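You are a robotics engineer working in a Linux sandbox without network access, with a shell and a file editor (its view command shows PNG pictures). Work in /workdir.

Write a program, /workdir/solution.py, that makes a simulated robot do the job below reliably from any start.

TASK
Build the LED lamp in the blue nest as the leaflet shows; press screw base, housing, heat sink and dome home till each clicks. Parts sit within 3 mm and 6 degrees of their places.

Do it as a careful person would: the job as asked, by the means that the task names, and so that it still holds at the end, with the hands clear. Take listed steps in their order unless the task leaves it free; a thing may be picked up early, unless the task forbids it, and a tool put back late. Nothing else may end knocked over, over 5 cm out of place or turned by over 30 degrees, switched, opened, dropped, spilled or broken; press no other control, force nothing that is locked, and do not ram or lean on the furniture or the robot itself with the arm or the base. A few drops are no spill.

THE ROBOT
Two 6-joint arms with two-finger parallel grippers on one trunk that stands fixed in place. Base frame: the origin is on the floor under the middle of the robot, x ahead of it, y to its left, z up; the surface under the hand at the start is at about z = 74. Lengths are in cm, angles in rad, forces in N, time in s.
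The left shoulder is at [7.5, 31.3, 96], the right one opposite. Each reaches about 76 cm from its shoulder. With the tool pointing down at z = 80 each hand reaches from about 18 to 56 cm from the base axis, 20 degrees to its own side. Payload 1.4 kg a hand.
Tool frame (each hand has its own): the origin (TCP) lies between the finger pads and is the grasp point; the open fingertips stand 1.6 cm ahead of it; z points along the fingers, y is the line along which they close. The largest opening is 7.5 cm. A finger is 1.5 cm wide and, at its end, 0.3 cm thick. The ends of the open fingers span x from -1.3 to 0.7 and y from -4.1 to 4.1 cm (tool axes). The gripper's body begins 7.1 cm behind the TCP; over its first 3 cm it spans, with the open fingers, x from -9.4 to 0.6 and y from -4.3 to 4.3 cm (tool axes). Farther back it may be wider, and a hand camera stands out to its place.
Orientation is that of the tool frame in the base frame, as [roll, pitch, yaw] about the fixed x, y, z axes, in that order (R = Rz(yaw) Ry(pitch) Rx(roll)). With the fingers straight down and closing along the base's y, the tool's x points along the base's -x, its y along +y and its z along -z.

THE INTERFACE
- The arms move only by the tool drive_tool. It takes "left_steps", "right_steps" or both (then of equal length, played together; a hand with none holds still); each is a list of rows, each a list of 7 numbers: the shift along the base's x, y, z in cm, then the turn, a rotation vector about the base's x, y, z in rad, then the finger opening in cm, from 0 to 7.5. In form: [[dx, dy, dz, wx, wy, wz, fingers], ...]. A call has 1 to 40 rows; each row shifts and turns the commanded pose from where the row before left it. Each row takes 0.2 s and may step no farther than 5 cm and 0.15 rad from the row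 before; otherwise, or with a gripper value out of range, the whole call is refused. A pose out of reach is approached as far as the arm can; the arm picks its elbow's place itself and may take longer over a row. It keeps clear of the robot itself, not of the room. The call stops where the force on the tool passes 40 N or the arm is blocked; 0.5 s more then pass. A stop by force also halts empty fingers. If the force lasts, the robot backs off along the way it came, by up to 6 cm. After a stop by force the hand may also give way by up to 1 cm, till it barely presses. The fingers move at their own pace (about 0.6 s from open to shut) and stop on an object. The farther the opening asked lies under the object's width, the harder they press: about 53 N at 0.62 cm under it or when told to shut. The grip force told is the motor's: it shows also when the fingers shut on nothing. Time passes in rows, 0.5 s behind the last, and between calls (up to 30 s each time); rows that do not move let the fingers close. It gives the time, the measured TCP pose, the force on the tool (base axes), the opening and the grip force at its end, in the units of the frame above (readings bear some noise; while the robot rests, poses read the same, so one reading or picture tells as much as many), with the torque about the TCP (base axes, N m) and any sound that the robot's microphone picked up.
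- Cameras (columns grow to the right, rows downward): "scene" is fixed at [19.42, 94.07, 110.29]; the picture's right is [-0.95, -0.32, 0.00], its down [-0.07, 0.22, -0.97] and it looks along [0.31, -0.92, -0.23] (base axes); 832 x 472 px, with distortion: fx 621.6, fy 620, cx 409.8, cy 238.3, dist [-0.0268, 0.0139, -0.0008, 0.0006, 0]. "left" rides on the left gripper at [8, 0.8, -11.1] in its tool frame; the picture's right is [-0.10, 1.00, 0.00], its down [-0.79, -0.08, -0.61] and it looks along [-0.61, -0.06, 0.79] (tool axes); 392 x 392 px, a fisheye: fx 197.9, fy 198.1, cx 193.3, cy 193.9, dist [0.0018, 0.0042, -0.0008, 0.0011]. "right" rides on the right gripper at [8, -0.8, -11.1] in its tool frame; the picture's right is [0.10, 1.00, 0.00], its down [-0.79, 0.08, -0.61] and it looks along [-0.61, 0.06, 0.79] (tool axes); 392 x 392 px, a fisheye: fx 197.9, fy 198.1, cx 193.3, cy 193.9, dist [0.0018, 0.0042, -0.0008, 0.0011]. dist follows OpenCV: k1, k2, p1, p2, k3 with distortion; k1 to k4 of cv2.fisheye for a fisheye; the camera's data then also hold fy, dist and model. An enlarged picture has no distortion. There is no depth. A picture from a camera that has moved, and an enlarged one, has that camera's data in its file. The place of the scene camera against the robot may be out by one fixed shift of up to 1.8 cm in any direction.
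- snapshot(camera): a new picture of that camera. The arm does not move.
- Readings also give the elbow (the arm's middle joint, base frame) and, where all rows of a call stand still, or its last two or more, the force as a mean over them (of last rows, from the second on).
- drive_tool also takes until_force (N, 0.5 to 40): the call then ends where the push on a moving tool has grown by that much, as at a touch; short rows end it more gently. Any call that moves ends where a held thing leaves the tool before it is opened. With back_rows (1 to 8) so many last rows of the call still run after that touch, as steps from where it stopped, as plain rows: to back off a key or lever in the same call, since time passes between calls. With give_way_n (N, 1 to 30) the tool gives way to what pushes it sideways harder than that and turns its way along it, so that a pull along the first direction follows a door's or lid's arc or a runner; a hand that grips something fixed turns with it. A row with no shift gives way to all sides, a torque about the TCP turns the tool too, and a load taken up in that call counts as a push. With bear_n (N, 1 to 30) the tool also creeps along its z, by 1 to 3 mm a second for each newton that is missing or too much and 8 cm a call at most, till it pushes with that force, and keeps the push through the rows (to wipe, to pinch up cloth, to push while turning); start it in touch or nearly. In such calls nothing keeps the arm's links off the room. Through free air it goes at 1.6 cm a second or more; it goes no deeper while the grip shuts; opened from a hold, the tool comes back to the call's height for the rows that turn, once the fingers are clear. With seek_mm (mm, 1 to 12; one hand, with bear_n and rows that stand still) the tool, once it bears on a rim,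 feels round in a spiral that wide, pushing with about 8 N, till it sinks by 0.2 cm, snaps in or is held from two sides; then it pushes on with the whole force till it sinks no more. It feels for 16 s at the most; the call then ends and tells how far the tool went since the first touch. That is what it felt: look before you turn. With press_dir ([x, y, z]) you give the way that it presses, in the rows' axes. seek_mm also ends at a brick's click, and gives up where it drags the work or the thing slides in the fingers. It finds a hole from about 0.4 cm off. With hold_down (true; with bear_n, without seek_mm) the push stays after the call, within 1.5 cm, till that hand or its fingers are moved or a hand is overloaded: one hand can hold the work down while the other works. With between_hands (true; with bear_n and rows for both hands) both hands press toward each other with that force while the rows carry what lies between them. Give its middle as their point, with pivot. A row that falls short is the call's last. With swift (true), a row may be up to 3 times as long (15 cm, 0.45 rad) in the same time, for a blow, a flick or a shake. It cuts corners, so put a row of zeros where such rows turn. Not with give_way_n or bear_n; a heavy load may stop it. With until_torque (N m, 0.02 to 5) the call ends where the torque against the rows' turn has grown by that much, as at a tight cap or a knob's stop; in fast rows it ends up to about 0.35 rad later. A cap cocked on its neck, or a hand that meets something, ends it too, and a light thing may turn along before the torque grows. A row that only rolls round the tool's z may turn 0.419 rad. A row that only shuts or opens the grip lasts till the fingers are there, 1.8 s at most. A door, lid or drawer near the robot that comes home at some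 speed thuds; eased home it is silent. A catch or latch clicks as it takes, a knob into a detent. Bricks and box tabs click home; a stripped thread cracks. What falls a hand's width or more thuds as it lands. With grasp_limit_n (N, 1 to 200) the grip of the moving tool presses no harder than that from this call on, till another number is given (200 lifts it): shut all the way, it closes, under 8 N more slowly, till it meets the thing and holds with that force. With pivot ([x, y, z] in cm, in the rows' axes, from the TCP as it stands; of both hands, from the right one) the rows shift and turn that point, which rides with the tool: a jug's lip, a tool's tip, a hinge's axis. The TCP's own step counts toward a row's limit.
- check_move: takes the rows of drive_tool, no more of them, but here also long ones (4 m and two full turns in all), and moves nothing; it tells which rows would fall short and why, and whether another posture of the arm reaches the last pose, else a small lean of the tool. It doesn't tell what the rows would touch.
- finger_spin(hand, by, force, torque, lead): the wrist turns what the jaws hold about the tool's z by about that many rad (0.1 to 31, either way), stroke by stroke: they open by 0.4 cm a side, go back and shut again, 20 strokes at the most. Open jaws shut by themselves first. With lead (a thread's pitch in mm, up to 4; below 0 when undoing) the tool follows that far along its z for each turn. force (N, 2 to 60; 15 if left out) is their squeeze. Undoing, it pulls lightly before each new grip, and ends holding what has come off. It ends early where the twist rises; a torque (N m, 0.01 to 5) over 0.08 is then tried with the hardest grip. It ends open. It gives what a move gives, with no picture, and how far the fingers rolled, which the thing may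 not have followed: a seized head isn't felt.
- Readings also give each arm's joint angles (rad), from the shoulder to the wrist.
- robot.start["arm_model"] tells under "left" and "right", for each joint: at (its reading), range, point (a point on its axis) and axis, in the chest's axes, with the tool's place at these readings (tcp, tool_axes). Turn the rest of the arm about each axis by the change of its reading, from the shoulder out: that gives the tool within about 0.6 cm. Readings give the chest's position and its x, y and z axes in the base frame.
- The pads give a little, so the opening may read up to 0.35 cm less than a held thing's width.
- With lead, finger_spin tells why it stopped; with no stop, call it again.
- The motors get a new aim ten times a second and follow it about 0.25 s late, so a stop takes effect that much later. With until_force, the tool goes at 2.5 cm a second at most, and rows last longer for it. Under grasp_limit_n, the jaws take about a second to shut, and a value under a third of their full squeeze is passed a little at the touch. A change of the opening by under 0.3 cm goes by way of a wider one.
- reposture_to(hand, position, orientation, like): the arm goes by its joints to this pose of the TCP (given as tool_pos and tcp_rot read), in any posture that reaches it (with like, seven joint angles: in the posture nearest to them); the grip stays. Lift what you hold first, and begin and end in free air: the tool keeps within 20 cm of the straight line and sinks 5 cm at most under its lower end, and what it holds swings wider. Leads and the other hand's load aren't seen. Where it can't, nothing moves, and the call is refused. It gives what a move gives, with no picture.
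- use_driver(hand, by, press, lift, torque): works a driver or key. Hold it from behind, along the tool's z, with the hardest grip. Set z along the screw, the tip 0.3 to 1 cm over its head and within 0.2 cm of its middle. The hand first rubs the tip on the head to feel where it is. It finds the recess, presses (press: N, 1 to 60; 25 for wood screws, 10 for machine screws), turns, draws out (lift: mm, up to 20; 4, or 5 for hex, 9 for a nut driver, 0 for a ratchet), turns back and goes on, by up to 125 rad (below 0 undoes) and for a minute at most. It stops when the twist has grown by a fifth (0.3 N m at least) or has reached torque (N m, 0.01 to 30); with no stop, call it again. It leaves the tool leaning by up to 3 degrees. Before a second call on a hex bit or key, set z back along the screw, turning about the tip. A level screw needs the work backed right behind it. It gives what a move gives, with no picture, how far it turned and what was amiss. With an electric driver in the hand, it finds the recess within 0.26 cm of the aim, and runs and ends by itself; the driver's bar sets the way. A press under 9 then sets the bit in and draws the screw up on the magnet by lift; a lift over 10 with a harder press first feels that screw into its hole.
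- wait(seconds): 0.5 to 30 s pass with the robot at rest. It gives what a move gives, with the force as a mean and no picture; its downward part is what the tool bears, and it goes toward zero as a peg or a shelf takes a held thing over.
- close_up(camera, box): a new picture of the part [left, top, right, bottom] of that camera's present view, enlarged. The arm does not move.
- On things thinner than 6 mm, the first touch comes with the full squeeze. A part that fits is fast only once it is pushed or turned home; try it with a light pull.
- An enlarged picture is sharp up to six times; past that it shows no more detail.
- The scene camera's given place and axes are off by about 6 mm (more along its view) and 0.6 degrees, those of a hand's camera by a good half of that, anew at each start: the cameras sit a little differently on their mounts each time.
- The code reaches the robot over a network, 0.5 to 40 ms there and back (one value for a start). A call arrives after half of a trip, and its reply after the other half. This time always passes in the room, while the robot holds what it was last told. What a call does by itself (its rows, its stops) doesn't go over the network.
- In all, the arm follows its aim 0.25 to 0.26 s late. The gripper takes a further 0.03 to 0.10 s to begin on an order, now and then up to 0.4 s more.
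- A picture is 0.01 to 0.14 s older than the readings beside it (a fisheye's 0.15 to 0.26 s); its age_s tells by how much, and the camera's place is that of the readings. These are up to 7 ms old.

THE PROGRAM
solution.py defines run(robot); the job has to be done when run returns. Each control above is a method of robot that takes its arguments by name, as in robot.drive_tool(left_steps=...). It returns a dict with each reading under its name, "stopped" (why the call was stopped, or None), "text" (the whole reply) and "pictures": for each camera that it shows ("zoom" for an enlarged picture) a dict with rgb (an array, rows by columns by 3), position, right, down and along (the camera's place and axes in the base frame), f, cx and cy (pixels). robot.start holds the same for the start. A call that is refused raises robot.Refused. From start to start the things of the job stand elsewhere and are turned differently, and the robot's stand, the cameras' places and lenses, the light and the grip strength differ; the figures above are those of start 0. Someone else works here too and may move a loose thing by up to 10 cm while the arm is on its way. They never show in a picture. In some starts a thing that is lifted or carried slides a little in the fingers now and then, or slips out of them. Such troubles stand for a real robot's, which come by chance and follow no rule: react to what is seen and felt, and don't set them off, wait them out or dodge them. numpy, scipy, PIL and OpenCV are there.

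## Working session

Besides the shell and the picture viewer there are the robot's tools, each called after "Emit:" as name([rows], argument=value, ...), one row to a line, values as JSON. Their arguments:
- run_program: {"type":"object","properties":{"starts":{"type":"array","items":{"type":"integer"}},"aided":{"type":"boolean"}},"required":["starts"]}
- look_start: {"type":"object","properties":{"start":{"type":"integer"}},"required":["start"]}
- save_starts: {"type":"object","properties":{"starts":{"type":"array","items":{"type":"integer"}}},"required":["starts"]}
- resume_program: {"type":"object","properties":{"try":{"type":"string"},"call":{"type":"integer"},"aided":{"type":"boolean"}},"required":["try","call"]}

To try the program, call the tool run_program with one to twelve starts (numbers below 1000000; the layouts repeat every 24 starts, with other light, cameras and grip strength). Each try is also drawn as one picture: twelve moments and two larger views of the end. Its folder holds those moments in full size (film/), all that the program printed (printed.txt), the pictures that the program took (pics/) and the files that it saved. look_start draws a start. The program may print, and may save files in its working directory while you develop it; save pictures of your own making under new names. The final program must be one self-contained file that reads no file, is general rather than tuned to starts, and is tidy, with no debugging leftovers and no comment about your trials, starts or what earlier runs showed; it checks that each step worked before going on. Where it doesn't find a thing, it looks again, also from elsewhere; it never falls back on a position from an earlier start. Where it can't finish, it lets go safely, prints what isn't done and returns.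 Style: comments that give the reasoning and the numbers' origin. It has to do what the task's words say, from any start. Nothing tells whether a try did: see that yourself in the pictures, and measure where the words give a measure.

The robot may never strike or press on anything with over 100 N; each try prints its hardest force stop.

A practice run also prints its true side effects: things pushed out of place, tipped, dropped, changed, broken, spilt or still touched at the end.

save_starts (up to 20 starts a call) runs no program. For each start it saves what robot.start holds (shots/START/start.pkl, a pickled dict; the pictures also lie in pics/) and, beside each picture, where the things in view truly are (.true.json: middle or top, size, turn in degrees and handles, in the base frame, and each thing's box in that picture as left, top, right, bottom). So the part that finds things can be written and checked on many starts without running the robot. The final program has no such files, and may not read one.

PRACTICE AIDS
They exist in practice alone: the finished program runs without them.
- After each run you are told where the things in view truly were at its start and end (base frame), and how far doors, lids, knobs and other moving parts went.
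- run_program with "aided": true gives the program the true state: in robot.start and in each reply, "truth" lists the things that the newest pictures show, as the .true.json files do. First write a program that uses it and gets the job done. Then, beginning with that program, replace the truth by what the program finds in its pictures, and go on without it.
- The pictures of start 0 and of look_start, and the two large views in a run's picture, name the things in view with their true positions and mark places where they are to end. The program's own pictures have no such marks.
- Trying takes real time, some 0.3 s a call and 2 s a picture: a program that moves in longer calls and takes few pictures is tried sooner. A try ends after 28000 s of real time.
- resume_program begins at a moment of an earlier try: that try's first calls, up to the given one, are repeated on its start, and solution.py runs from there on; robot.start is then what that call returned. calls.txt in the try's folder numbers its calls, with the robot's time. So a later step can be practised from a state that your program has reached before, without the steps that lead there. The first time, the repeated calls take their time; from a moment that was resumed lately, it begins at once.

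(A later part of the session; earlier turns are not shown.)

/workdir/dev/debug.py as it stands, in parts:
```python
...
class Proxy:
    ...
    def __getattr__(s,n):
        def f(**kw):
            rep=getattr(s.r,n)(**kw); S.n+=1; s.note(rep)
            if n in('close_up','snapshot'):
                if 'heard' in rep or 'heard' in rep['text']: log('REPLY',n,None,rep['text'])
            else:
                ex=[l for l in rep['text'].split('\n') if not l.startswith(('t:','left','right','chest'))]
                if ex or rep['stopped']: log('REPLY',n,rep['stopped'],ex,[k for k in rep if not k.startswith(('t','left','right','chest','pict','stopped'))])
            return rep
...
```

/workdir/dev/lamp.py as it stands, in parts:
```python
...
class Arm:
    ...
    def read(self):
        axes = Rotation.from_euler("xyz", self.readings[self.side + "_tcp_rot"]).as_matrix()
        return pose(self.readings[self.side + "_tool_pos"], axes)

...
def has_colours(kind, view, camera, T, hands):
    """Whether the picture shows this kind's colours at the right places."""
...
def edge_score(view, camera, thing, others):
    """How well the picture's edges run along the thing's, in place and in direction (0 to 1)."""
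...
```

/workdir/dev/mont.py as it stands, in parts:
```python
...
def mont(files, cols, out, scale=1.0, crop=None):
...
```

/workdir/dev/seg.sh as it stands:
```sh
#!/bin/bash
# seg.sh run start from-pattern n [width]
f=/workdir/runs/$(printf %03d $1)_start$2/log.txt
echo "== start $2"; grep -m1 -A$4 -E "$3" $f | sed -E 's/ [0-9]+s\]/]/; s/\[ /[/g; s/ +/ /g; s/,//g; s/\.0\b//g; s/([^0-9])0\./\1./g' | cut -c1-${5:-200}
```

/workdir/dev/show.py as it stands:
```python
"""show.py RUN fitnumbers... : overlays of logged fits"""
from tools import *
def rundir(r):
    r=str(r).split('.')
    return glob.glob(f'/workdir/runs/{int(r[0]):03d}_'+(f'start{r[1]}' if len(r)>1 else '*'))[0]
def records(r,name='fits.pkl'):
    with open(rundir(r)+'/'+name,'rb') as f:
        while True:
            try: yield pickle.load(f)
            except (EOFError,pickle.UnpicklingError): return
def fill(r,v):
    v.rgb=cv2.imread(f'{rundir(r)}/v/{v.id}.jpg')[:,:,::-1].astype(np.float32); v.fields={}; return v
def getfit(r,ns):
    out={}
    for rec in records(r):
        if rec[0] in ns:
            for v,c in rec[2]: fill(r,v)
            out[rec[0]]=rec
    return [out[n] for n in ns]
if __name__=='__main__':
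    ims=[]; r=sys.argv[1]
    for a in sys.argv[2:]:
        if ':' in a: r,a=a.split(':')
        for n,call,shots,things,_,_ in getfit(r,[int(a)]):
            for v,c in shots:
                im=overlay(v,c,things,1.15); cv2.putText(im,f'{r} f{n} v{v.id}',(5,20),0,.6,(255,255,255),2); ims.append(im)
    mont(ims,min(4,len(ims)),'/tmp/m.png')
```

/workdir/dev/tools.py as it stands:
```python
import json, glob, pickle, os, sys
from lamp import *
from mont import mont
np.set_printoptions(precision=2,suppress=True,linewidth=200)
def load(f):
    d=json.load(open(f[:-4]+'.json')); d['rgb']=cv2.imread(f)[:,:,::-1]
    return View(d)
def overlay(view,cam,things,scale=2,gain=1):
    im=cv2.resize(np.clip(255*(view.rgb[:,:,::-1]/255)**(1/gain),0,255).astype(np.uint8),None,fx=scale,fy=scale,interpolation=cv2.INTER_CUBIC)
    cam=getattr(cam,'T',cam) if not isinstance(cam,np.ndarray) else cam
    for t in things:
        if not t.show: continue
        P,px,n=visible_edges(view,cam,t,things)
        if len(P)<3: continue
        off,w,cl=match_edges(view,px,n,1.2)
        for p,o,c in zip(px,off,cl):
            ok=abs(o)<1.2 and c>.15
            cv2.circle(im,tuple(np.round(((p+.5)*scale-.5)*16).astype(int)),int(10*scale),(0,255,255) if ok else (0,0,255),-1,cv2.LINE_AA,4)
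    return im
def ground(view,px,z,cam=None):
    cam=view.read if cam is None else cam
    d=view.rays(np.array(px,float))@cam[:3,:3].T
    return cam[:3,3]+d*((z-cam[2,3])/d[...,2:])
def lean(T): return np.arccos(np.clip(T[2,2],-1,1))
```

Emit:
run_program(starts=[178,168,169,170,173,175], aided=true)

```text
start 178: the program ran to its end; ended at 232 s after 179 calls; force stops 0; side effects: none; picture: runs/051_start178/film.png
truly, at the start (base frame, cm): driver sleeve middle [45.5, -9.9, 76.2], turned 47.0 degrees; driver board middle [43.7, 21.7, 77.7], turned -119.0 degrees; diode board middle [46.2, 26.3, 76.3], turned -119.0 degrees; screw base middle [63.1, 7.5, 75.3], turned -155.0 degrees; lamp housing middle [63.2, -1.8, 76.1], turned 23.0 degrees; heat sink middle [34.4, -18.7, 75.0], turned -59.0 degrees; diffuser dome middle [44.3, -17.4, 75.9], turned 97.0 degrees; parts holder middle [43.7, 21.7, 75.0], turned -119.0 degrees
truly, at the end (base frame, cm): driver sleeve middle [45.5, -9.9, 76.2], turned 47.0 degrees; driver board middle [43.7, 21.7, 77.7], turned -119.0 degrees; diode board middle [46.2, 26.3, 76.3], turned -119.0 degrees; screw base middle [63.8, 6.6, 75.3], turned -151.0 degrees; lamp housing middle [63.2, -1.8, 76.1], turned 23.0 degrees; heat sink middle [34.4, -18.7, 75.0], turned -59.0 degrees; diffuser dome middle [44.3, -17.4, 75.9], turned 97.0 degrees; leaflet middle [82.0, -6.6, 87.3], turned -85.0 degrees; parts holder middle [43.7, 21.7, 75.0], turned -119.0 degrees
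Trouble: the screw base is not where it was seen.
Trouble: the screw base is not where it was seen.
Trouble: the screw base is not where it was seen.
Trouble: the screw base is not where it was seen.
Trouble: the screw base is not where it was seen.
real 251s cpu 45s done 0

start 168: the program ran to its end; ended at 341 s after 286 calls; force stops 2, the hardest at 44 N; side effects: none; picture: runs/051_start168/film.png
truly, at the start (base frame, cm): driver sleeve middle [56.1, 6.1, 76.2], turned -142.0 degrees; driver board middle [52.2, 27.2, 77.7], turned -110.0 degrees; diode board middle [53.9, 32.1, 76.3], turned -110.0 degrees; screw base middle [32.2, 14.1, 75.3], turned 134.0 degrees; lamp housing middle [46.1, 13.4, 76.1], turned 85.0 degrees; heat sink middle [37.6, -4.6, 75.0], turned -111.0 degrees; diffuser dome middle [44.8, -16.3, 75.9], turned -89.0 degrees; parts holder middle [52.2, 27.2, 75.0], turned -110.0 degrees
truly, at the end (base frame, cm): driver sleeve middle [56.1, 6.1, 76.2], turned -142.0 degrees; driver board middle [52.2, 27.2, 77.7], turned -110.0 degrees; diode board middle [53.9, 32.1, 76.3], turned -110.0 degrees; screw base middle [33.0, 13.5, 75.3], turned 122.0 degrees; lamp housing middle [46.1, 13.4, 76.1], turned 85.0 degrees; heat sink middle [37.6, -4.6, 75.0], turned -111.0 degrees; diffuser dome middle [44.8, -16.3, 75.9], turned -89.0 degrees; parts holder middle [52.2, 27.2, 75.0], turned -110.0 degrees; leaflet middle [75.1, 10.3, 87.3], turned -105.0 degrees
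Trouble: the screw base is not where it was seen.
Trouble: the screw base is not where it was seen.
Trouble: the screw base is not where it was seen.
Trouble: the screw base is not where it was seen.
Trouble: the screw base is not where it was seen.
Trouble: the screw base is not where it was seen.
Trouble: the screw base is not where it was seen.
real 362s cpu 61s done 0

start 169: the program ran to its end; ended at 416 s after 350 calls; force stops 0; side effects: none; picture: runs/051_start169/film.png
truly, at the start (base frame, cm): driver sleeve middle [33.8, -28.3, 76.2], turned -19.0 degrees; driver board middle [48.8, 15.6, 77.7], turned -103.0 degrees; diode board middle [49.9, 20.7, 76.3], turned -103.0 degrees; screw base middle [26.4, 16.2, 75.3], turned 82.0 degrees; lamp housing middle [47.0, -25.2, 76.1], turned 115.0 degrees; heat sink middle [33.7, 2.6, 75.0], turned -5.0 degrees; diffuser dome middle [26.7, -9.1, 75.9], turned -170.0 degrees; parts holder middle [48.8, 15.6, 75.0], turned -103.0 degrees; leaflet middle [69.2, -6.5, 87.3], turned -98.0 degrees
truly, at the end (base frame, cm): driver sleeve middle [33.8, -28.3, 76.2], turned -19.0 degrees; driver board middle [48.8, 15.6, 77.7], turned -103.0 degrees; diode board middle [49.9, 20.7, 76.3], turned -103.0 degrees; screw base middle [25.4, 15.9, 75.3], turned 104.0 degrees; lamp housing middle [47.0, -25.2, 76.1], turned 115.0 degrees; heat sink middle [33.7, 2.6, 75.0], turned -5.0 degrees; diffuser dome middle [26.7, -9.1, 75.9], turned -170.0 degrees; parts holder middle [48.8, 15.6, 75.0], turned -103.0 degrees
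Trouble: the screw base is not where it was seen.
Trouble: the screw base is not where it was seen.
Trouble: the screw base is not where it was seen.
Trouble: the screw base is not where it was seen.
Trouble: the screw base is not where it was seen.
Trouble: the screw base is not where it was seen.
real 462s cpu 94s done 0

start 170: the program ran to its end; ended at 167 s after 137 calls; force stops 0; side effects: none; picture: runs/051_start170/film.png
truly, at the start (base frame, cm): driver sleeve middle [58.6, 6.5, 76.2], turned 54.0 degrees; driver board middle [49.7, 23.1, 77.7], turned -98.0 degrees; diode board middle [50.4, 28.2, 76.3], turned -98.0 degrees; screw base middle [40.1, -7.2, 75.3], turned 163.0 degrees; lamp housing middle [46.1, -15.8, 76.1], turned 50.0 degrees; heat sink middle [31.4, -3.4, 75.0], turned 56.0 degrees; diffuser dome middle [37.8, 8.3, 75.9], turned -123.0 degrees; parts holder middle [49.7, 23.1, 75.0], turned -98.0 degrees
truly, at the end (base frame, cm): driver sleeve middle [58.6, 6.5, 76.2], turned 54.0 degrees; driver board middle [49.7, 23.1, 77.7], turned -98.0 degrees; diode board middle [50.4, 28.2, 76.3], turned -98.0 degrees; screw base middle [39.9, -6.1, 75.3], turned 155.0 degrees; lamp housing middle [46.1, -15.8, 76.1], turned 50.0 degrees; heat sink middle [31.4, -3.4, 75.0], turned 56.0 degrees; diffuser dome middle [37.8, 8.3, 75.9], turned -123.0 degrees; parts holder middle [49.7, 23.1, 75.0], turned -98.0 degrees; leaflet middle [77.6, -2.5, 87.3], turned -87.0 degrees
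Trouble: the screw base is not where it was seen.
Trouble: the screw base is not where it was seen.
Trouble: the screw base is not where it was seen.
Trouble: the screw base is not where it was seen.
real 186s cpu 29s done 0

start 173: the program ran to its end; ended at 155 s after 130 calls; force stops 0; side effects: none; picture: runs/051_start173/film.png
truly, at the start (base frame, cm): driver sleeve middle [57.8, 4.6, 76.2], turned 119.0 degrees; driver board middle [49.2, 25.3, 77.7], turned -99.0 degrees; diode board middle [50.1, 30.4, 76.3], turned -99.0 degrees; screw base middle [31.0, 2.5, 75.3], turned 7.0 degrees; lamp housing middle [46.6, -9.8, 76.1], turned 3.0 degrees; heat sink middle [30.4, -8.6, 75.0], turned 0.0 degrees; diffuser dome middle [34.4, 9.5, 75.9], turned 63.0 degrees
truly, at the end (base frame, cm): driver sleeve middle [57.8, 4.6, 76.2], turned 119.0 degrees; driver board middle [49.2, 25.3, 77.7], turned -99.0 degrees; diode board middle [50.1, 30.4, 76.3], turned -99.0 degrees; screw base middle [30.3, 1.7, 75.3], turned -3.0 degrees; lamp housing middle [46.6, -9.8, 76.1], turned 3.0 degrees; heat sink middle [30.4, -8.6, 75.0], turned 0.0 degrees; diffuser dome middle [34.4, 9.5, 75.9], turned 63.0 degrees; parts holder middle [49.2, 25.3, 75.0], turned -99.0 degrees; leaflet middle [76.1, -0.6, 87.3], turned -106.0 degrees
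Trouble: the screw base is not where it was seen.
Trouble: the screw base is not where it was seen.
Trouble: the screw base is not where it was seen.
Trouble: the screw base is not where it was seen.
real 193s cpu 35s done 0

start 175: the program ran to its end; ended at 244 s after 203 calls; force stops 0; side effects: none; picture: runs/051_start175/film.png
truly, at the start (base frame, cm): driver sleeve middle [39.8, 11.0, 76.2], turned -155.0 degrees; driver board middle [54.0, 19.7, 77.7], turned -118.0 degrees; diode board middle [56.4, 24.3, 76.3], turned -118.0 degrees; screw base middle [54.2, -20.7, 75.3], turned -148.0 degrees; lamp housing middle [40.1, -24.2, 76.1], turned -67.0 degrees; heat sink middle [46.2, -13.0, 75.0], turned -129.0 degrees; diffuser dome middle [30.8, 2.6, 75.9], turned -105.0 degrees
truly, at the end (base frame, cm): driver sleeve middle [39.8, 11.0, 76.2], turned -155.0 degrees; driver board middle [54.0, 19.7, 77.7], turned -118.0 degrees; diode board middle [56.4, 24.3, 76.3], turned -118.0 degrees; screw base middle [54.5, -21.8, 75.3], turned -155.0 degrees; lamp housing middle [40.1, -24.2, 76.1], turned -67.0 degrees; heat sink middle [46.2, -13.0, 75.0], turned -129.0 degrees; diffuser dome middle [30.8, 2.6, 75.9], turned -105.0 degrees; parts holder middle [54.0, 19.7, 75.0], turned -118.0 degrees; leaflet middle [73.0, 3.4, 87.3], turned -91.0 degrees
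Trouble: the screw base is not where it was seen.
Trouble: the screw base is not where it was seen.
Trouble: the screw base is not where it was seen.
Trouble: the screw base is not where it was seen.
real 284s cpu 56s done 0
```

```bash
cd /workdir/dev; for s in 178 168 169 170 173 175; do echo == $s; grep -h " X " ../runs/051_start$s/log.txt | cut -c1-150; done; grep -n -A16 -m1 "X LEANING" ../runs/051_start170/log.txt | cut -c1-200; grep -B8 -A2 "REPLY drive_tool force" ../runs/051_start168/log.txt | cut -c1-220 | head -40
```

```text
== 178
[30 36s] X TIPPED dir -170 TRUE [63.1, 7.5] z74.0 tilt0 yaw-156.0
[57 69s] X TIPPED dir -26 TRUE [63.8, 6.6] z73.2 tilt46 yaw-151.0
[96 116s] X LEANING [63.35  6.60 74.32] lean[ 20.10 -35.08] yaw7.8 TRUE [63.8, 6.6] z73.2 tilt46 yaw-151.0
[121 150s] X LEANING [63.18  6.57 74.39] lean[ 19.88 -34.92] yaw7.7 TRUE [63.8, 6.6] z73.2 tilt46 yaw-151.0
[146 182s] X LEANING [63.15  6.56 74.43] lean[ 19.88 -34.90] yaw7.7 TRUE [63.8, 6.6] z73.2 tilt46 yaw-151.0
[171 216s] X LEANING [63.15  6.55 74.43] lean[ 19.87 -34.90] yaw7.7 TRUE [63.8, 6.6] z73.2 tilt46 yaw-151.0
[179 232s] X LOST TRUE [63.8, 6.6] z73.2 tilt46 yaw-151.0
== 168
[29 36s] X TIPPED dir 63 TRUE [32.8, 15.1] z73.2 tilt46 yaw138.0
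[52 59s] X LEANING [33.09 15.26 73.97] lean[20.77 34.85] yaw-7.7 TRUE [32.8, 15.1] z73.2 tilt46 yaw138.0
[66 79s] X AFTER TRUE [32.2, 14.1] z74.0 tilt0 yaw128.0
[80 97s] X TIPPED dir -153 TRUE [31.2, 13.7] z73.2 tilt46 yaw124.0
[91 102s] X LEANING [32.46 15.04 74.56] lean[-39.10 -10.64] yaw-5.9 TRUE [31.2, 13.7] z73.2 tilt46 yaw124.0
[104 125s] X AFTER TRUE [31.2, 13.7] z73.2 tilt46 yaw124.0
[122 138s] X LEANING [32.49 15.03 74.57] lean[-39.11 -10.63] yaw-5.9 TRUE [31.2, 13.7] z73.2 tilt46 yaw124.0
[135 161s] X AFTER TRUE [31.2, 13.7] z73.2 tilt46 yaw124.0
[154 174s] X LEANING [32.49 15.01 74.51] lean[-39.10 -10.60] yaw-5.9 TRUE [31.2, 13.7] z73.2 tilt46 yaw124.0
[167 197s] X AFTER TRUE [32.2, 14.1] z74.0 tilt0 yaw128.0
[183 220s] X TIPPED dir -8 TRUE [33.0, 13.5] z73.2 tilt46 yaw122.0
[201 237s] X LEANING [32.79 14.82 74.66] lean[ 28.25 -28.56] yaw9.6 TRUE [33.0, 13.5] z73.2 tilt46 yaw122.0
[227 267s] X LEANING [32.80 14.87 74.64] lean[ 28.26 -28.59] yaw9.6 TRUE [33.0, 13.5] z73.2 tilt46 yaw122.0
[253 297s] X LEANING [32.80 14.87 74.61] lean[ 28.28 -28.59] yaw9.6 TRUE [33.0, 13.5] z73.2 tilt46 yaw122.0
[278 327s] X LEANING [32.77 14.84 74.69] lean[ 28.24 -28.56] yaw9.6 TRUE [33.0, 13.5] z73.2 tilt46 yaw122.0
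[286 342s] X LOST TRUE [33.0, 13.5] z73.2 tilt46 yaw122.0
== 169
[33 36s] X TIPPED dir 161 TRUE [26.3, 17.3] z73.2 tilt46 yaw79.0
[61 64s] X LEANING [25.98 15.86 74.77] lean[-10.44  38.80] yaw4.2 TRUE [26.3, 17.3] z73.2 tilt46 yaw79.0
[74 84s] X AFTER TRUE [26.5, 16.3] z74.0 tilt0 yaw85.0
[90 107s] X TIPPED dir -54 TRUE [25.8, 15.4] z73.1 tilt45 yaw99.0
[110 125s] X LEANING [25.93 15.71 74.34] lean[-20.29 -35.19] yaw-7.8 TRUE [25.8, 15.4] z73.1 tilt45 yaw99.0
[138 155s] X LEANING [25.91 15.69 74.36] lean[-20.28 -35.18] yaw-7.8 TRUE [25.8, 15.4] z73.1 tilt45 yaw99.0
[186 227s] X TIPPED dir 88 TRUE [27.3, 16.8] z73.2 tilt45 yaw109.0
[212 254s] X LEANING [25.92 15.80 74.37] lean[35.08 20.18] yaw-9.1 TRUE [27.3, 16.8] z73.2 tilt45 yaw109.0
[225 275s] X AFTER TRUE [26.4, 16.3] z74.0 tilt0 yaw100.0
[241 297s] X TIPPED dir -127 TRUE [25.4, 15.9] z73.2 tilt45 yaw104.0
[262 316s] X LEANING [25.91 15.71 74.50] lean[-34.98 -20.30] yaw-9.3 TRUE [25.4, 15.9] z73.2 tilt45 yaw104.0
[289 345s] X LEANING [25.92 15.77 74.46] lean[-34.99 -20.29] yaw-9.3 TRUE [25.4, 15.9] z73.2 tilt45 yaw104.0
[316 374s] X LEANING [25.92 15.69 74.51] lean[-34.99 -20.30] yaw-9.3 TRUE [25.4, 15.9] z73.2 tilt45 yaw104.0
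[343 403s] X LEANING [25.90 15.76 74.45] lean[-35.01 -20.28] yaw-9.2 TRUE [25.4, 15.9] z73.2 tilt45 yaw104.0
[350 416s] X LOST TRUE [25.4, 15.9] z73.2 tilt45 yaw104.0
== 170
[32 39s] X TIPPED dir 33 TRUE [39.9, -6.1] z73.1 tilt45 yaw155.0
[45 48s] X LEANING [40.98 -6.86 74.69] lean[-10.38  38.90] yaw4.2 TRUE [39.9, -6.1] z73.1 tilt45 yaw155.0
[67 75s] X LEANING [41.01 -6.90 74.65] lean[-10.39  38.91] yaw4.2 TRUE [39.9, -6.1] z73.1 tilt45 yaw155.0
[89 102s] X LEANING [40.99 -6.87 74.69] lean[-10.39  38.89] yaw4.2 TRUE [39.9, -6.1] z73.1 tilt45 yaw155.0
[111 129s] X LEANING [41.00 -6.90 74.66] lean[-10.39  38.91] yaw4.2 TRUE [39.9, -6.1] z73.1 tilt45 yaw155.0
[127 157s] X AFTER TRUE [39.9, -6.1] z73.1 tilt45 yaw155.0
[137 167s] X LOST TRUE [39.9, -6.1] z73.1 tilt45 yaw155.0
== 173
[30 35s] X TIPPED dir -86 TRUE [30.3, 1.7] z73.0 tilt46 yaw-3.0
[47 51s] X LEANING [31.40  2.53 74.41] lean[-28.70 -28.75] yaw-9.8 TRUE [30.3, 1.7] z73.0 tilt46 yaw-3.0
[72 81s] X LEANING [31.42  2.62 74.22] lean[-28.74 -28.67] yaw-9.8 TRUE [30.3, 1.7] z73.0 tilt46 yaw-3.0
[97 110s] X LEANING [31.37  2.31 74.79] lean[-28.52 -28.82] yaw-9.9 TRUE [30.3, 1.7] z73.0 tilt46 yaw-3.0
[122 140s] X LEANING [31.37  2.25 74.91] lean[-28.52 -28.84] yaw-9.9 TRUE [30.3, 1.7] z73.0 tilt46 yaw-3.0
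[130 155s] X LOST TRUE [30.3, 1.7] z73.0 tilt46 yaw-3.0
== 175
[34 40s] X TIPPED dir 103 TRUE [53.9, -19.7] z73.2 tilt46 yaw-152.0
[50 48s] X LEANING [ 53.65 -20.94  74.60] lean[-10.53  39.34] yaw4.3 TRUE [53.9, -19.7] z73.2 tilt46 yaw-152.0
[65 78s] X AFTER TRUE [54.2, -20.7] z74.0 tilt0 yaw-150.0
[79 97s] X TIPPED dir -113 TRUE [54.5, -21.8] z73.2 tilt46 yaw-155.0
[103 119s] X LEANING [59.73 11.82 74.25] lean[ 39.24 -10.49] yaw5.8 TRUE [54.5, -21.8] z73.2 tilt46 yaw-155.0
[133 155s] X LEANING [59.95 20.25 74.31] lean[ 39.14 -10.41] yaw5.7 TRUE [54.5, -21.8] z73.2 tilt46 yaw-155.0
[164 191s] X LEANING [59.98 19.59 74.23] lean[ 39.20 -10.42] yaw5.7 TRUE [54.5, -21.8] z73.2 tilt46 yaw-155.0
[195 227s] X LEANING [59.88 18.08 74.28] lean[ 39.20 -10.42] yaw5.7 TRUE [54.5, -21.8] z73.2 tilt46 yaw-155.0
[203 244s] X LOST TRUE [54.5, -21.8] z73.2 tilt46 yaw-155.0
39:[45 48s] X LEANING [40.98 -6.86 74.69] lean[-10.38  38.90] yaw4.2 TRUE [39.9, -6.1] z73.1 tilt45 yaw155.0
40-[45 48s] PLAN screw base right yaw 44 tilt 27 endyaw 36
41-[46 56s] go left [0.06 0.02 0.04] [-0.09 -0.46 -0.09] [29.96 32.99 95.87]
42-[47 60s] go right [ 0.09  0.17 -0.14] [ 0.01 -0.27  0.01] [39.16 -6.32 84.69]
43-[48 62s] go right [-0.05  0.01 -0.45] [-0.28  0.03 -0.05] [39.30 -6.16 81.32]
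44-[49 62s] sight_nest right True [ 1.14 -0.93 -0.25] [-1.85  1.17  2.36] f112 0.95
45-[50 62s] TROUBLE the screw base is not where it was seen
46-[52 64s] RELEASE screw base
47-[54 67s] go right [0.26 0.28 0.37] [ 0.38 -0.44  0.06] [38.97 -6.49 83.80]
48-[55 68s] go right [0.20 0.19 0.27] [ 0.20 -0.35  0.11] [38.77 -6.68 84.38]
49-[56 72s] go right [0.21 0.15 0.21] [ 0.40 -0.46  0.01] [ 28.65 -32.22  96.04]
50-[57 75s] go left [ 0.09 -0.05  0.15] [0.27 0.20 0.21] [35.93 14.06 99.76]
51-[59 75s] find_nest left True [-0.00 -0.03  0.16] [ 1.02 -0.13  0.04] [46.72  0.11 74.00] lean[0.00 0.00] yaw-87.5 f119 0.96
52-[60 75s] identify [37.75  8.25] 1.00 diffuser dome [38.17  8.10 73.96] TRUE [37.8, 8.3] z74.0 tilt0 yaw-123.0 f126 scrba:0.14/74.0 lamho:0.30/73.2 drisl:0.00/74.0 heasi:0.00/74.7 difdo:1.00/74.0 di
53-[61 75s] identify [ 48.75 -17.75] 0.92 lamp housing [ 47.40 -15.68  74.09] TRUE [46.1, -15.8] z74.0 tilt0 yaw50.0 f133 scrba:0.24/74.0 lamho:0.92/74.1 drisl:0.00/73.7 heasi:0.00/74.3 difdo:0.00/73.
54-[62 75s] identify [31.75 -2.75] 0.92 heat sink [32.12 -3.69 74.33] TRUE [31.4, -3.4] z74.0 tilt0 yaw56.0 f140 scrba:0.00/72.5 lamho:0.00/73.4 drisl:0.00/74.9 heasi:0.92/74.3 difdo:0.00/74.7 diobo:0
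55-[63 75s] identify [48.75 28.75] 0.89 diode board [49.85 28.63 75.87] TRUE [50.4, 28.2] z75.8 tilt0 yaw-98.0 f147 scrba:0.00/74.0 lamho:0.00/73.8 drisl:0.00/73.9 heasi:0.00/74.2 difdo:0.20/74.0 diob
```

```bash
cd /workdir/dev && cat > t_a.py <<'E'
from show import *
import re
ims=[]
for s in (178,168,169,170,173,175):
    r=f'51.{s}'; L=open(rundir(r)+'/log.txt').read().split('\n')
    calls=[int(l[1:].split()[0]) for l in L if 'not where' in l]
    calls=calls[:1]+calls[-1:]
    done=set()
    for rec in records(r):
        n,call,shots,things=rec[:4]
        if call in calls and call not in done:
            done.add(call); v,c=shots[0]; fill(r,v)
            im=overlay(v,c,things[:1],1.15)
            cv2.putText(im,f'{s} c{call} e{edge_score(v,c.T,things[0],things[1:]):.2f} col{has_colours(BASE,v,c.T,things[0].T,things[1:])}',(5,20),0,.6,(255,0,255),2); ims.append(im)
mont(ims,4,'/tmp/m.png')
E
OMP_NUM_THREADS=1 python3 t_a.py; grep -n "REPLY" ../runs/051_start168/log.txt | cut -c1-250; ./seg.sh 51 168 "X LEANING .32.46" 16 | cut -c1-200;  ./seg.sh 51 175 "X TIPPED dir -113" 26 | grep -E "identify" | cut -c1-250
```

```text
81:[102 123s] REPLY drive_tool stopped in row 7 (left hand): the force on the tool passed its limit at 43 N (the readings are from after the stop) (hand on the robot's body); the commanded pose is now the measured one ['stops so far: 1, the hardest a
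82:[103 125s] REPLY drive_tool None ['stops so far: 1, the hardest at 43 N'] ['stops so far']
86:[105 127s] REPLY drive_tool None ['stops so far: 1, the hardest at 43 N'] ['stops so far']
87:[106 129s] REPLY drive_tool None ['stops so far: 1, the hardest at 43 N'] ['stops so far']
89:[107 131s] REPLY drive_tool None ['stops so far: 1, the hardest at 43 N'] ['stops so far']
92:[109 132s] REPLY drive_tool None ['stops so far: 1, the hardest at 43 N'] ['stops so far']
93:[110 133s] REPLY drive_tool None ['stops so far: 1, the hardest at 43 N'] ['stops so far']
95:[111 134s] REPLY drive_tool None ['stops so far: 1, the hardest at 43 N'] ['stops so far']
96:[112 136s] REPLY drive_tool None ['stops so far: 1, the hardest at 43 N'] ['stops so far']
98:[113 138s] REPLY drive_tool None ['stops so far: 1, the hardest at 43 N'] ['stops so far']
110:[123 145s] REPLY drive_tool None ['stops so far: 1, the hardest at 43 N'] ['stops so far']
113:[125 148s] REPLY drive_tool None ['stops so far: 1, the hardest at 43 N'] ['stops so far']
115:[127 153s] REPLY drive_tool None ['stops so far: 1, the hardest at 43 N'] ['stops so far']
117:[129 155s] REPLY drive_tool None ['stops so far: 1, the hardest at 43 N'] ['stops so far']
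119:[131 157s] REPLY drive_tool None ['stops so far: 1, the hardest at 43 N'] ['stops so far']
121:[133 159s] REPLY drive_tool stopped in row 4 (left hand): the force on the tool passed its limit at 44 N (the readings are from after the stop) (hand on the robot's body); the commanded pose is now the measured one ['stops so far: 2, the hardest 
122:[134 161s] REPLY drive_tool None ['stops so far: 2, the hardest at 44 N'] ['stops so far']
126:[136 163s] REPLY drive_tool None ['stops so far: 2, the hardest at 44 N'] ['stops so far']
127:[137 164s] REPLY drive_tool None ['stops so far: 2, the hardest at 44 N'] ['stops so far']
129:[138 166s] REPLY drive_tool None ['stops so far: 2, the hardest at 44 N'] ['stops so far']
132:[140 168s] REPLY drive_tool None ['stops so far: 2, the hardest at 44 N'] ['stops so far']
133:[141 168s] REPLY drive_tool None ['stops so far: 2, the hardest at 44 N'] ['stops so far']
135:[142 169s] REPLY drive_tool None ['stops so far: 2, the hardest at 44 N'] ['stops so far']
136:[143 171s] REPLY drive_tool None ['stops so far: 2, the hardest at 44 N'] ['stops so far']
138:[144 174s] REPLY drive_tool None ['stops so far: 2, the hardest at 44 N'] ['stops so far']
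151:[155 181s] REPLY drive_tool None ['stops so far: 2, the hardest at 44 N'] ['stops so far']
154:[157 184s] REPLY drive_tool None ['stops so far: 2, the hardest at 44 N'] ['stops so far']
156:[159 189s] REPLY drive_tool None ['stops so far: 2, the hardest at 44 N'] ['stops so far']
158:[161 191s] REPLY drive_tool None ['stops so far: 2, the hardest at 44 N'] ['stops so far']
160:[163 192s] REPLY drive_tool None ['stops so far: 2, the hardest at 44 N'] ['stops so far']
162:[165 195s] REPLY drive_tool None ['stops so far: 2, the hardest at 44 N'] ['stops so far']
163:[166 197s] REPLY drive_tool None ['stops so far: 2, the hardest at 44 N'] ['stops so far']
167:[168 199s] REPLY drive_tool None ['stops so far: 2, the hardest at 44 N'] ['stops so far']
168:[169 201s] REPLY drive_tool None ['stops so far: 2, the hardest at 44 N'] ['stops so far']
170:[170 202s] REPLY drive_tool None ['stops so far: 2, the hardest at 44 N'] ['stops so far']
173:[172 204s] REPLY drive_tool None ['stops so far: 2, the hardest at 44 N'] ['stops so far']
175:[174 210s] REPLY drive_tool None ['stops so far: 2, the hardest at 44 N'] ['stops so far']
177:[176 212s] REPLY drive_tool None ['stops so far: 2, the hardest at 44 N'] ['stops so far']
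179:[178 213s] REPLY drive_tool None ['stops so far: 2, the hardest at 44 N'] ['stops so far']
181:[180 216s] REPLY drive_tool None ['stops so far: 2, the hardest at 44 N'] ['stops so far']
182:[181 218s] REPLY drive_tool None ['stops so far: 2, the hardest at 44 N'] ['stops so far']
184:[182 220s] REPLY drive_tool None ['stops so far: 2, the hardest at 44 N'] ['stops so far']
186:[184 222s] REPLY drive_tool None ['stops so far: 2, the hardest at 44 N'] ['stops so far']
188:[185 225s] REPLY drive_tool None ['stops so far: 2, the hardest at 44 N'] ['stops so far']
199:[196 234s] REPLY drive_tool None ['stops so far: 2, the hardest at 44 N'] ['stops so far']
201:[197 237s] REPLY drive_tool None ['stops so far: 2, the hardest at 44 N'] ['stops so far']
208:[202 242s] REPLY drive_tool None ['stops so far: 2, the hardest at 44 N'] ['stops so far']
210:[203 245s] REPLY drive_tool None ['stops so far: 2, the hardest at 44 N'] ['stops so far']
212:[204 247s] REPLY drive_tool None ['stops so far: 2, the hardest at 44 N'] ['stops so far']
215:[206 248s] REPLY drive_tool None ['stops so far: 2, the hardest at 44 N'] ['stops so far']
216:[207 249s] REPLY drive_tool None ['stops so far: 2, the hardest at 44 N'] ['stops so far']
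218:[208 250s] REPLY drive_tool None ['stops so far: 2, the hardest at 44 N'] ['stops so far']
219:[209 252s] REPLY drive_tool None ['stops so far: 2, the hardest at 44 N'] ['stops so far']
221:[210 252s] REPLY drive_tool None ['stops so far: 2, the hardest at 44 N'] ['stops so far']
223:[211 255s] REPLY drive_tool None ['stops so far: 2, the hardest at 44 N'] ['stops so far']
234:[222 264s] REPLY drive_tool None ['stops so far: 2, the hardest at 44 N'] ['stops so far']
236:[223 267s] REPLY drive_tool None ['stops so far: 2, the hardest at 44 N'] ['stops so far']
243:[228 272s] REPLY drive_tool None ['stops so far: 2, the hardest at 44 N'] ['stops so far']
245:[229 275s] REPLY drive_tool None ['stops so far: 2, the hardest at 44 N'] ['stops so far']
247:[230 277s] REPLY drive_tool None ['stops so far: 2, the hardest at 44 N'] ['stops so far']
250:[232 278s] REPLY drive_tool None ['stops so far: 2, the hardest at 44 N'] ['stops so far']
251:[233 279s] REPLY drive_tool None ['stops so far: 2, the hardest at 44 N'] ['stops so far']
253:[234 280s] REPLY drive_tool None ['stops so far: 2, the hardest at 44 N'] ['stops so far']
254:[235 282s] REPLY drive_tool None ['stops so far: 2, the hardest at 44 N'] ['stops so far']
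256:[236 283s] REPLY drive_tool None ['stops so far: 2, the hardest at 44 N'] ['stops so far']
258:[237 285s] REPLY drive_tool None ['stops so far: 2, the hardest at 44 N'] ['stops so far']
269:[248 294s] REPLY drive_tool None ['stops so far: 2, the hardest at 44 N'] ['stops so far']
271:[249 297s] REPLY drive_tool None ['stops so far: 2, the hardest at 44 N'] ['stops so far']
278:[254 303s] REPLY drive_tool None ['stops so far: 2, the hardest at 44 N'] ['stops so far']
280:[255 306s] REPLY drive_tool None ['stops so far: 2, the hardest at 44 N'] ['stops so far']
282:[256 308s] REPLY drive_tool None ['stops so far: 2, the hardest at 44 N'] ['stops so far']
285:[258 309s] REPLY drive_tool None ['stops so far: 2, the hardest at 44 N'] ['stops so far']
286:[259 310s] REPLY drive_tool None ['stops so far: 2, the hardest at 44 N'] ['stops so far']
288:[260 311s] REPLY drive_tool None ['stops so far: 2, the hardest at 44 N'] ['stops so far']
289:[261 312s] REPLY drive_tool None ['stops so far: 2, the hardest at 44 N'] ['stops so far']
291:[262 313s] REPLY drive_tool None ['stops so far: 2, the hardest at 44 N'] ['stops so far']
293:[263 316s] REPLY drive_tool None ['stops so far: 2, the hardest at 44 N'] ['stops so far']
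303:[273 324s] REPLY drive_tool None ['stops so far: 2, the hardest at 44 N'] ['stops so far']
305:[274 327s] REPLY drive_tool None ['stops so far: 2, the hardest at 44 N'] ['stops so far']
312:[279 332s] REPLY drive_tool None ['stops so far: 2, the hardest at 44 N'] ['stops so far']
314:[280 335s] REPLY drive_tool None ['stops so far: 2, the hardest at 44 N'] ['stops so far']
316:[281 337s] REPLY drive_tool None ['stops so far: 2, the hardest at 44 N'] ['stops so far']
319:[283 338s] REPLY drive_tool None ['stops so far: 2, the hardest at 44 N'] ['stops so far']
320:[284 339s] REPLY drive_tool None ['stops so far: 2, the hardest at 44 N'] ['stops so far']
322:[285 340s] REPLY drive_tool None ['stops so far: 2, the hardest at 44 N'] ['stops so far']
323:[286 342s] REPLY drive_tool None ['stops so far: 2, the hardest at 44 N'] ['stops so far']
== start 168
[91] X LEANING [32.46 15.04 74.56] lean[-39.10 -10.64] yaw-5.9 TRUE [31.2 13.7] z73.2 tilt46 yaw124
[91] PLAN screw base left yaw -58 tilt 27 endyaw -29
[92] go left [-.11 .09 -.39] [.06 .21 -.22] [32.30 15.26 83.62]
[93] sight scrba:.85/74.5 [32.44 14.67 74.47] lean[-38.77 -10.28] yaw-5.4 tool [32.18 15.18 84.27] TRUE [31.2 13.7] z73.2 tilt46 yaw124 f191
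[95] sight scrba:.84/74.6 [32.42 14.98 74.56] lean[-38.59 -10.04] yaw-5.1 tool [32.14 15.53 84.30] TRUE [31.2 13.7] z73.2 tilt46 yaw124 f192
[97] sight scrba:.81/74.5 [32.50 14.80 74.53] lean[-38.91 -10.02] yaw-5.1 tool [29.46 14.62 79.73] TRUE [31.2 13.7] z73.2 tilt46 yaw124 f193
[99] sight scrba:.85/74.6 [32.44 15.04 74.59] lean[-39.29 -9.97] yaw-5.1 tool [29.25 14.86 79.52] TRUE [31.2 13.7] z73.2 tilt46 yaw124 f194
[101] sight scrba:.83/74.6 [32.46 15.07 74.60] lean[-39.62 -9.89] yaw-5 tool [28.87 14.74 78.93] TRUE [31.2 13.7] z73.2 tilt46 yaw124 f195
[102] REPLY drive_tool stopped in row 7 (left hand): the force on the tool passed its limit at 43 N (the readings are from after the stop) (hand on the robot's body); the commanded pose is now the mea
[103] REPLY drive_tool None ['stops so far: 1 the hardest at 43 N'] ['stops so far']
[103] go left [-.92 .27 .36] [.68 2.55 .06] [28.54 14.55 79.89]
[104] X AFTER TRUE [31.2 13.7] z73.2 tilt46 yaw124
[104] PLAN screw base left yaw -29 tilt 27 endyaw -29
[105] REPLY drive_tool None ['stops so far: 1 the hardest at 43 N'] ['stops so far']
[106] REPLY drive_tool None ['stops so far: 1 the hardest at 43 N'] ['stops so far']
[106] go left [-.46 .14 .35] [.48 1.88 -.09] [29.02 14.52 83.38]
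[107] REPLY drive_tool None ['stops so far: 1 the hardest at 43 N'] ['stops so far']
[85] identify [30.50 2.50] 1.00 diffuser dome [30.64 2.25 74.08] TRUE [30.8 2.6] z74 tilt0 yaw-105 f172 scrba:.18/74 lamho:.00/73.8 drisl:.00/73.9 heasi:.00/74.9 difdo:1.00/74.1 diobo:.00/75.6 scrba:.
[86] identify [40.50 -27.50] .92 lamp housing [39.70 -24.65 74.14] TRUE [40.1 -24.2] z74 tilt0 yaw-67 f179 scrba:.26/74.1 lamho:.92/74.1 drisl:.00/74 heasi:.00/74.5 difdo:.00/73.8 diobo:.00/76 scrba:.
[87] identify [45.25 -12.75] .88 heat sink [45.77 -13.32 74.30] TRUE [46.2 -13] z74 tilt0 yaw-129 f186 scrba:.00/73.2 lamho:.00/73.8 drisl:.00/74.5 heasi:.88/74.3 difdo:.00/73.9 diobo:.00/76.1 scrba:.
[88] identify [50.00 14.25] .00 screw base [50.05 14.56 75.01] f193 scrba:.00/75 lamho:.00/74.3 drisl:.00/73.7 heasi:.00/74.8 difdo:.00/73.6 diobo:.00/75.3 scrba:.00/74.2
[90] identify [55.25 24.00] .89 diode board [56.45 23.86 75.94] TRUE [56.4 24.3] z75.8 tilt0 yaw-118 f201 scrba:.22/74 lamho:.00/73.8 drisl:.00/74.3 heasi:.00/73.5 difdo:.00/74.3 diobo:.89/75.9 scrba:
[91] identify [63.75 22.75] .40 diffuser dome [66.86 21.65 73.90] f208 scrba:.00/74.1 lamho:.14/73.9 drisl:.00/74.1 heasi:.00/74.1 difdo:.40/73.9 diobo:.00/75.9 scrba:.31/74.3
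[92] identify [62.00 -16.00] .18 screw base [61.70 -15.28 73.98] f215 scrba:.18/74 lamho:.16/74 drisl:.00/73.8 heasi:.00/73.9 difdo:.00/74 diobo:.00/75.8 scrba:.00/74.3
[93] identify [53.75 -22.25] .00 screw base [52.21 -19.50 74.06] f222 scrba:.00/74.1 lamho:.00/74.1 drisl:.00/74 heasi:.00/73.9 difdo:.00/74 diobo:.00/75.9 scrba:.00/74.2
[94] identify [40.00 10.50] .97 driver sleeve [39.96 10.61 73.70] TRUE [39.8 11] z74 tilt0 yaw-155 f229 scrba:.00/73.7 lamho:.00/73.6 drisl:.97/73.7 heasi:.00/73.4 difdo:.00/73.9 diobo:.00/75.6 scrba:
[99] identify [63.75 15.00] .66 screw base [59.73 11.82 74.25] TRUE [54.5 -21.8] z73.2 tilt46 yaw-155 f237 scrba:.00/74.2 lamho:.26/74.1 drisl:.00/74.1 heasi:.00/74 difdo:.24/74.1 diobo:.00/75.9 scrba
[100] identify [70.75 25.25] .27 diffuser dome [74.52 27.66 73.92] f244 scrba:.00/74 lamho:.24/73.9 drisl:.00/74.1 heasi:.00/74 difdo:.27/73.9 diobo:.00/75.8 scrba:.00/74.4
[101] identify [53.75 -22.50] .00 screw base [53.54 -22.76 73.81] f251 scrba:.00/73.8 lamho:.00/74 drisl:.00/73.9 heasi:.00/74.1 difdo:.00/74 diobo:.00/75.8 scrba:.00/74.1
[102] identify [61.25 -17.75] .33 diffuser dome [65.43 -15.59 74.08] f258 scrba:.00/74.2 lamho:.12/73.9 drisl:.00/74.1 heasi:.00/74.2 difdo:.33/74.1 diobo:.00/75.9 scrba:.00/74.5
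[103] identify [71.25 -35.00] .34 diffuser dome [76.22 -37.95 73.98] f265 scrba:.00/74.1 lamho:.00/73.9 drisl:.00/74.2 heasi:.00/73.9 difdo:.34/74 diobo:.00/75.8 scrba:.00/74.5
```

View /tmp/m.png

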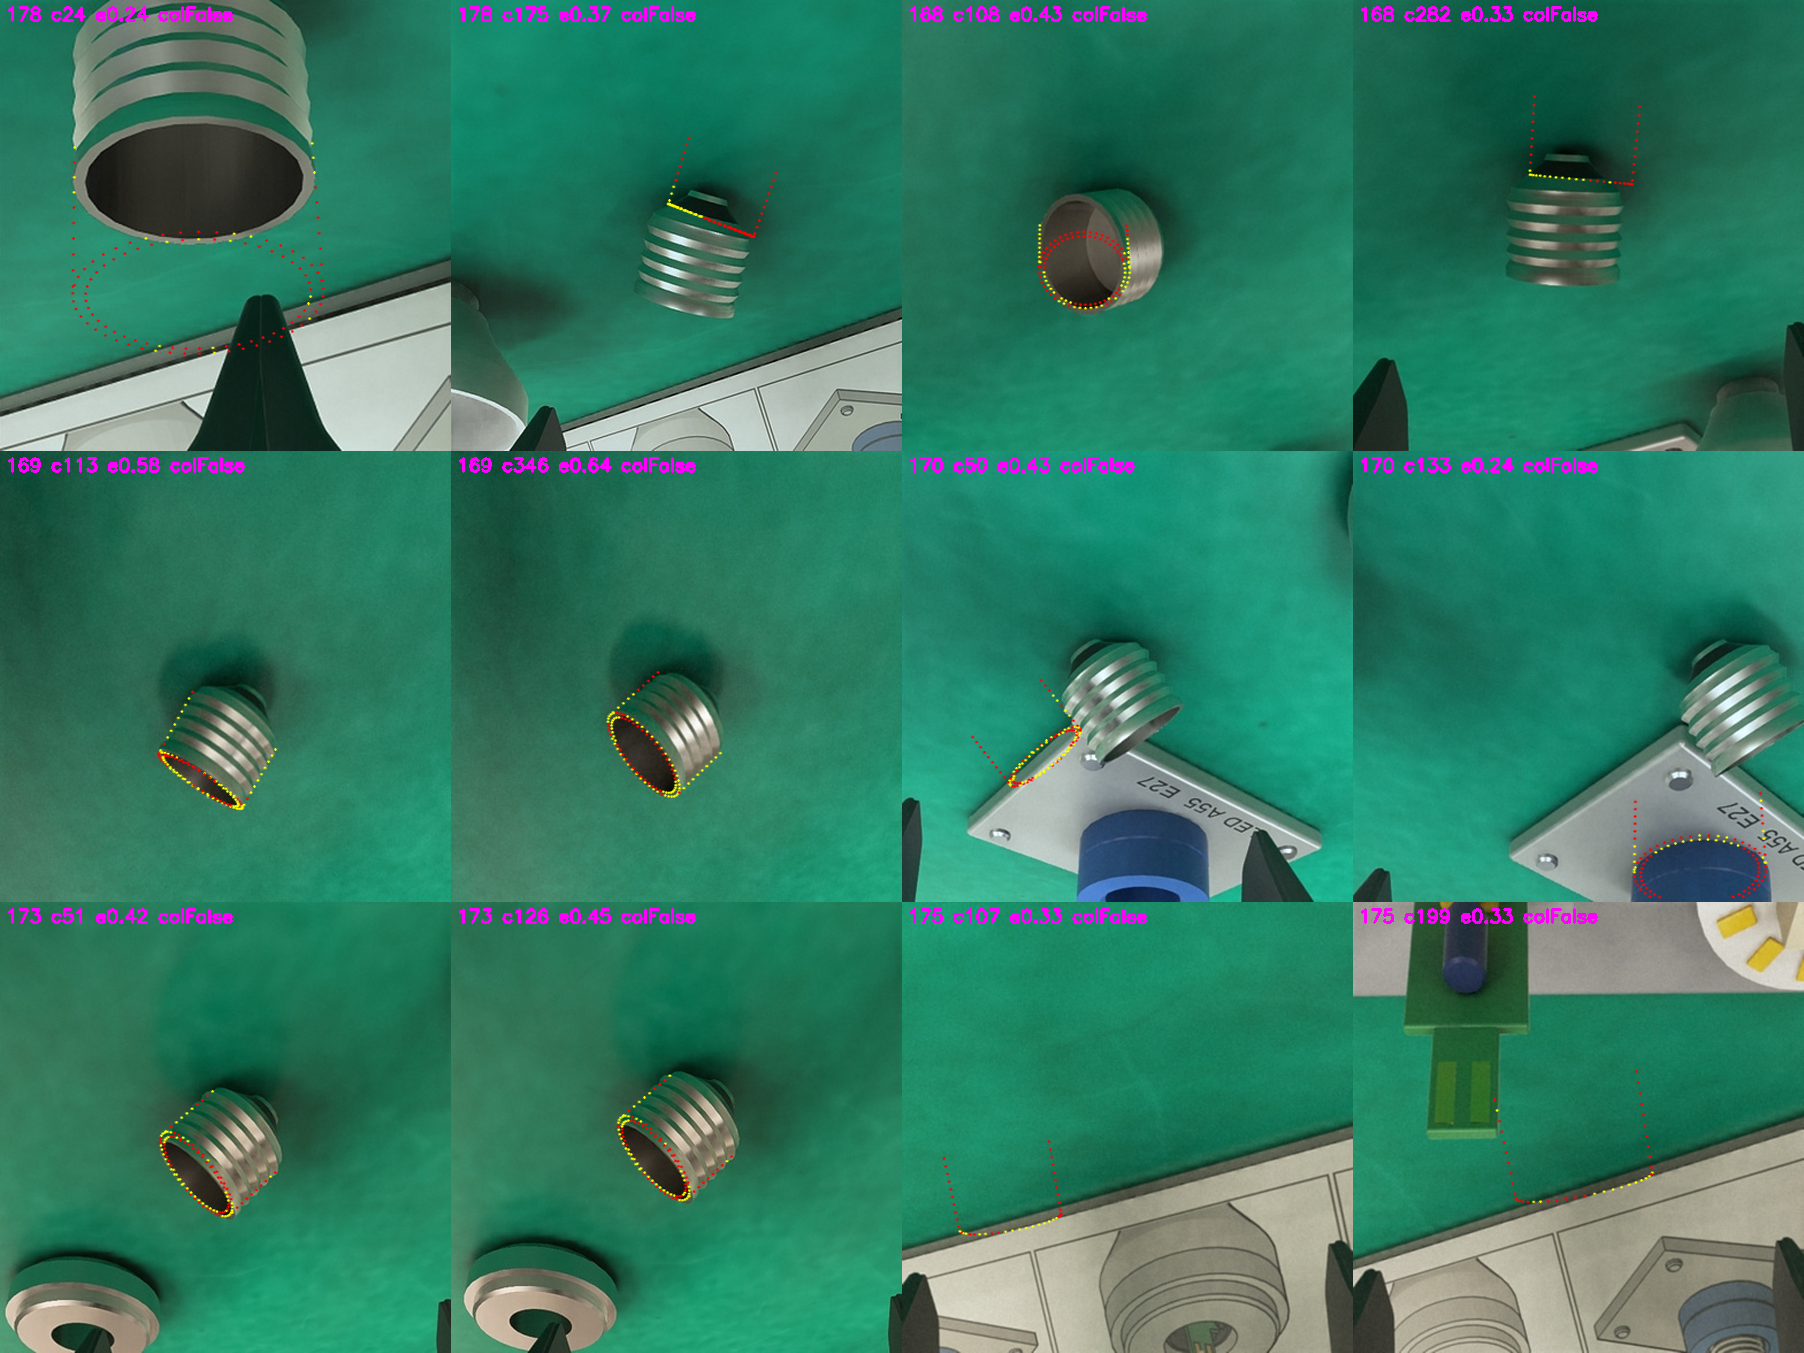

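```bash
cd /workdir/dev && sed -i "s/if not l.startswith(('t:','left','right','chest'))/if not l.startswith(('t:','left','right','chest','stops so'))/" debug.py && cat > t_a.py <<'E'
from show import *
ims=[]
for r,cc,box in (('51.168',282,(.28,.28,.68,.68)),('51.178',24,(0.1,0,.8,.7))):
    rec=[x for x in records(r) if x[1]==cc][0]; v,c=rec[2][0]; fill(r,v)
    h,w=v.rgb.shape[:2]; print(w,h,v.focal,np.linalg.norm(c.T[:3,3]-rec[5]['screw base']['centre']))
    im=v.rgb[int(box[1]*h):int(box[3]*h),int(box[0]*w):int(box[2]*w)]
    print(im.shape); ims.append(cv2.resize(im,(int(600*im.shape[1]/im.shape[0]),600),interpolation=cv2.INTER_CUBIC))
cv2.imwrite('/tmp/m.png',np.hstack(ims[:1])[:,:,::-1].clip(0,255))
E
OMP_NUM_THREADS=1 python3 t_a.py
```

```text
392 392 [644.7 644.7] 17.11767328559005
(157, 157, 3)
392 392 [1021.4 1021.4] 13.482113299255309
(274, 274, 3)[ WARN:0@0.337] global loadsave.cpp:1063 imwrite_ Unsupported depth image for selected encoder is fallbacked to CV_8U.
```

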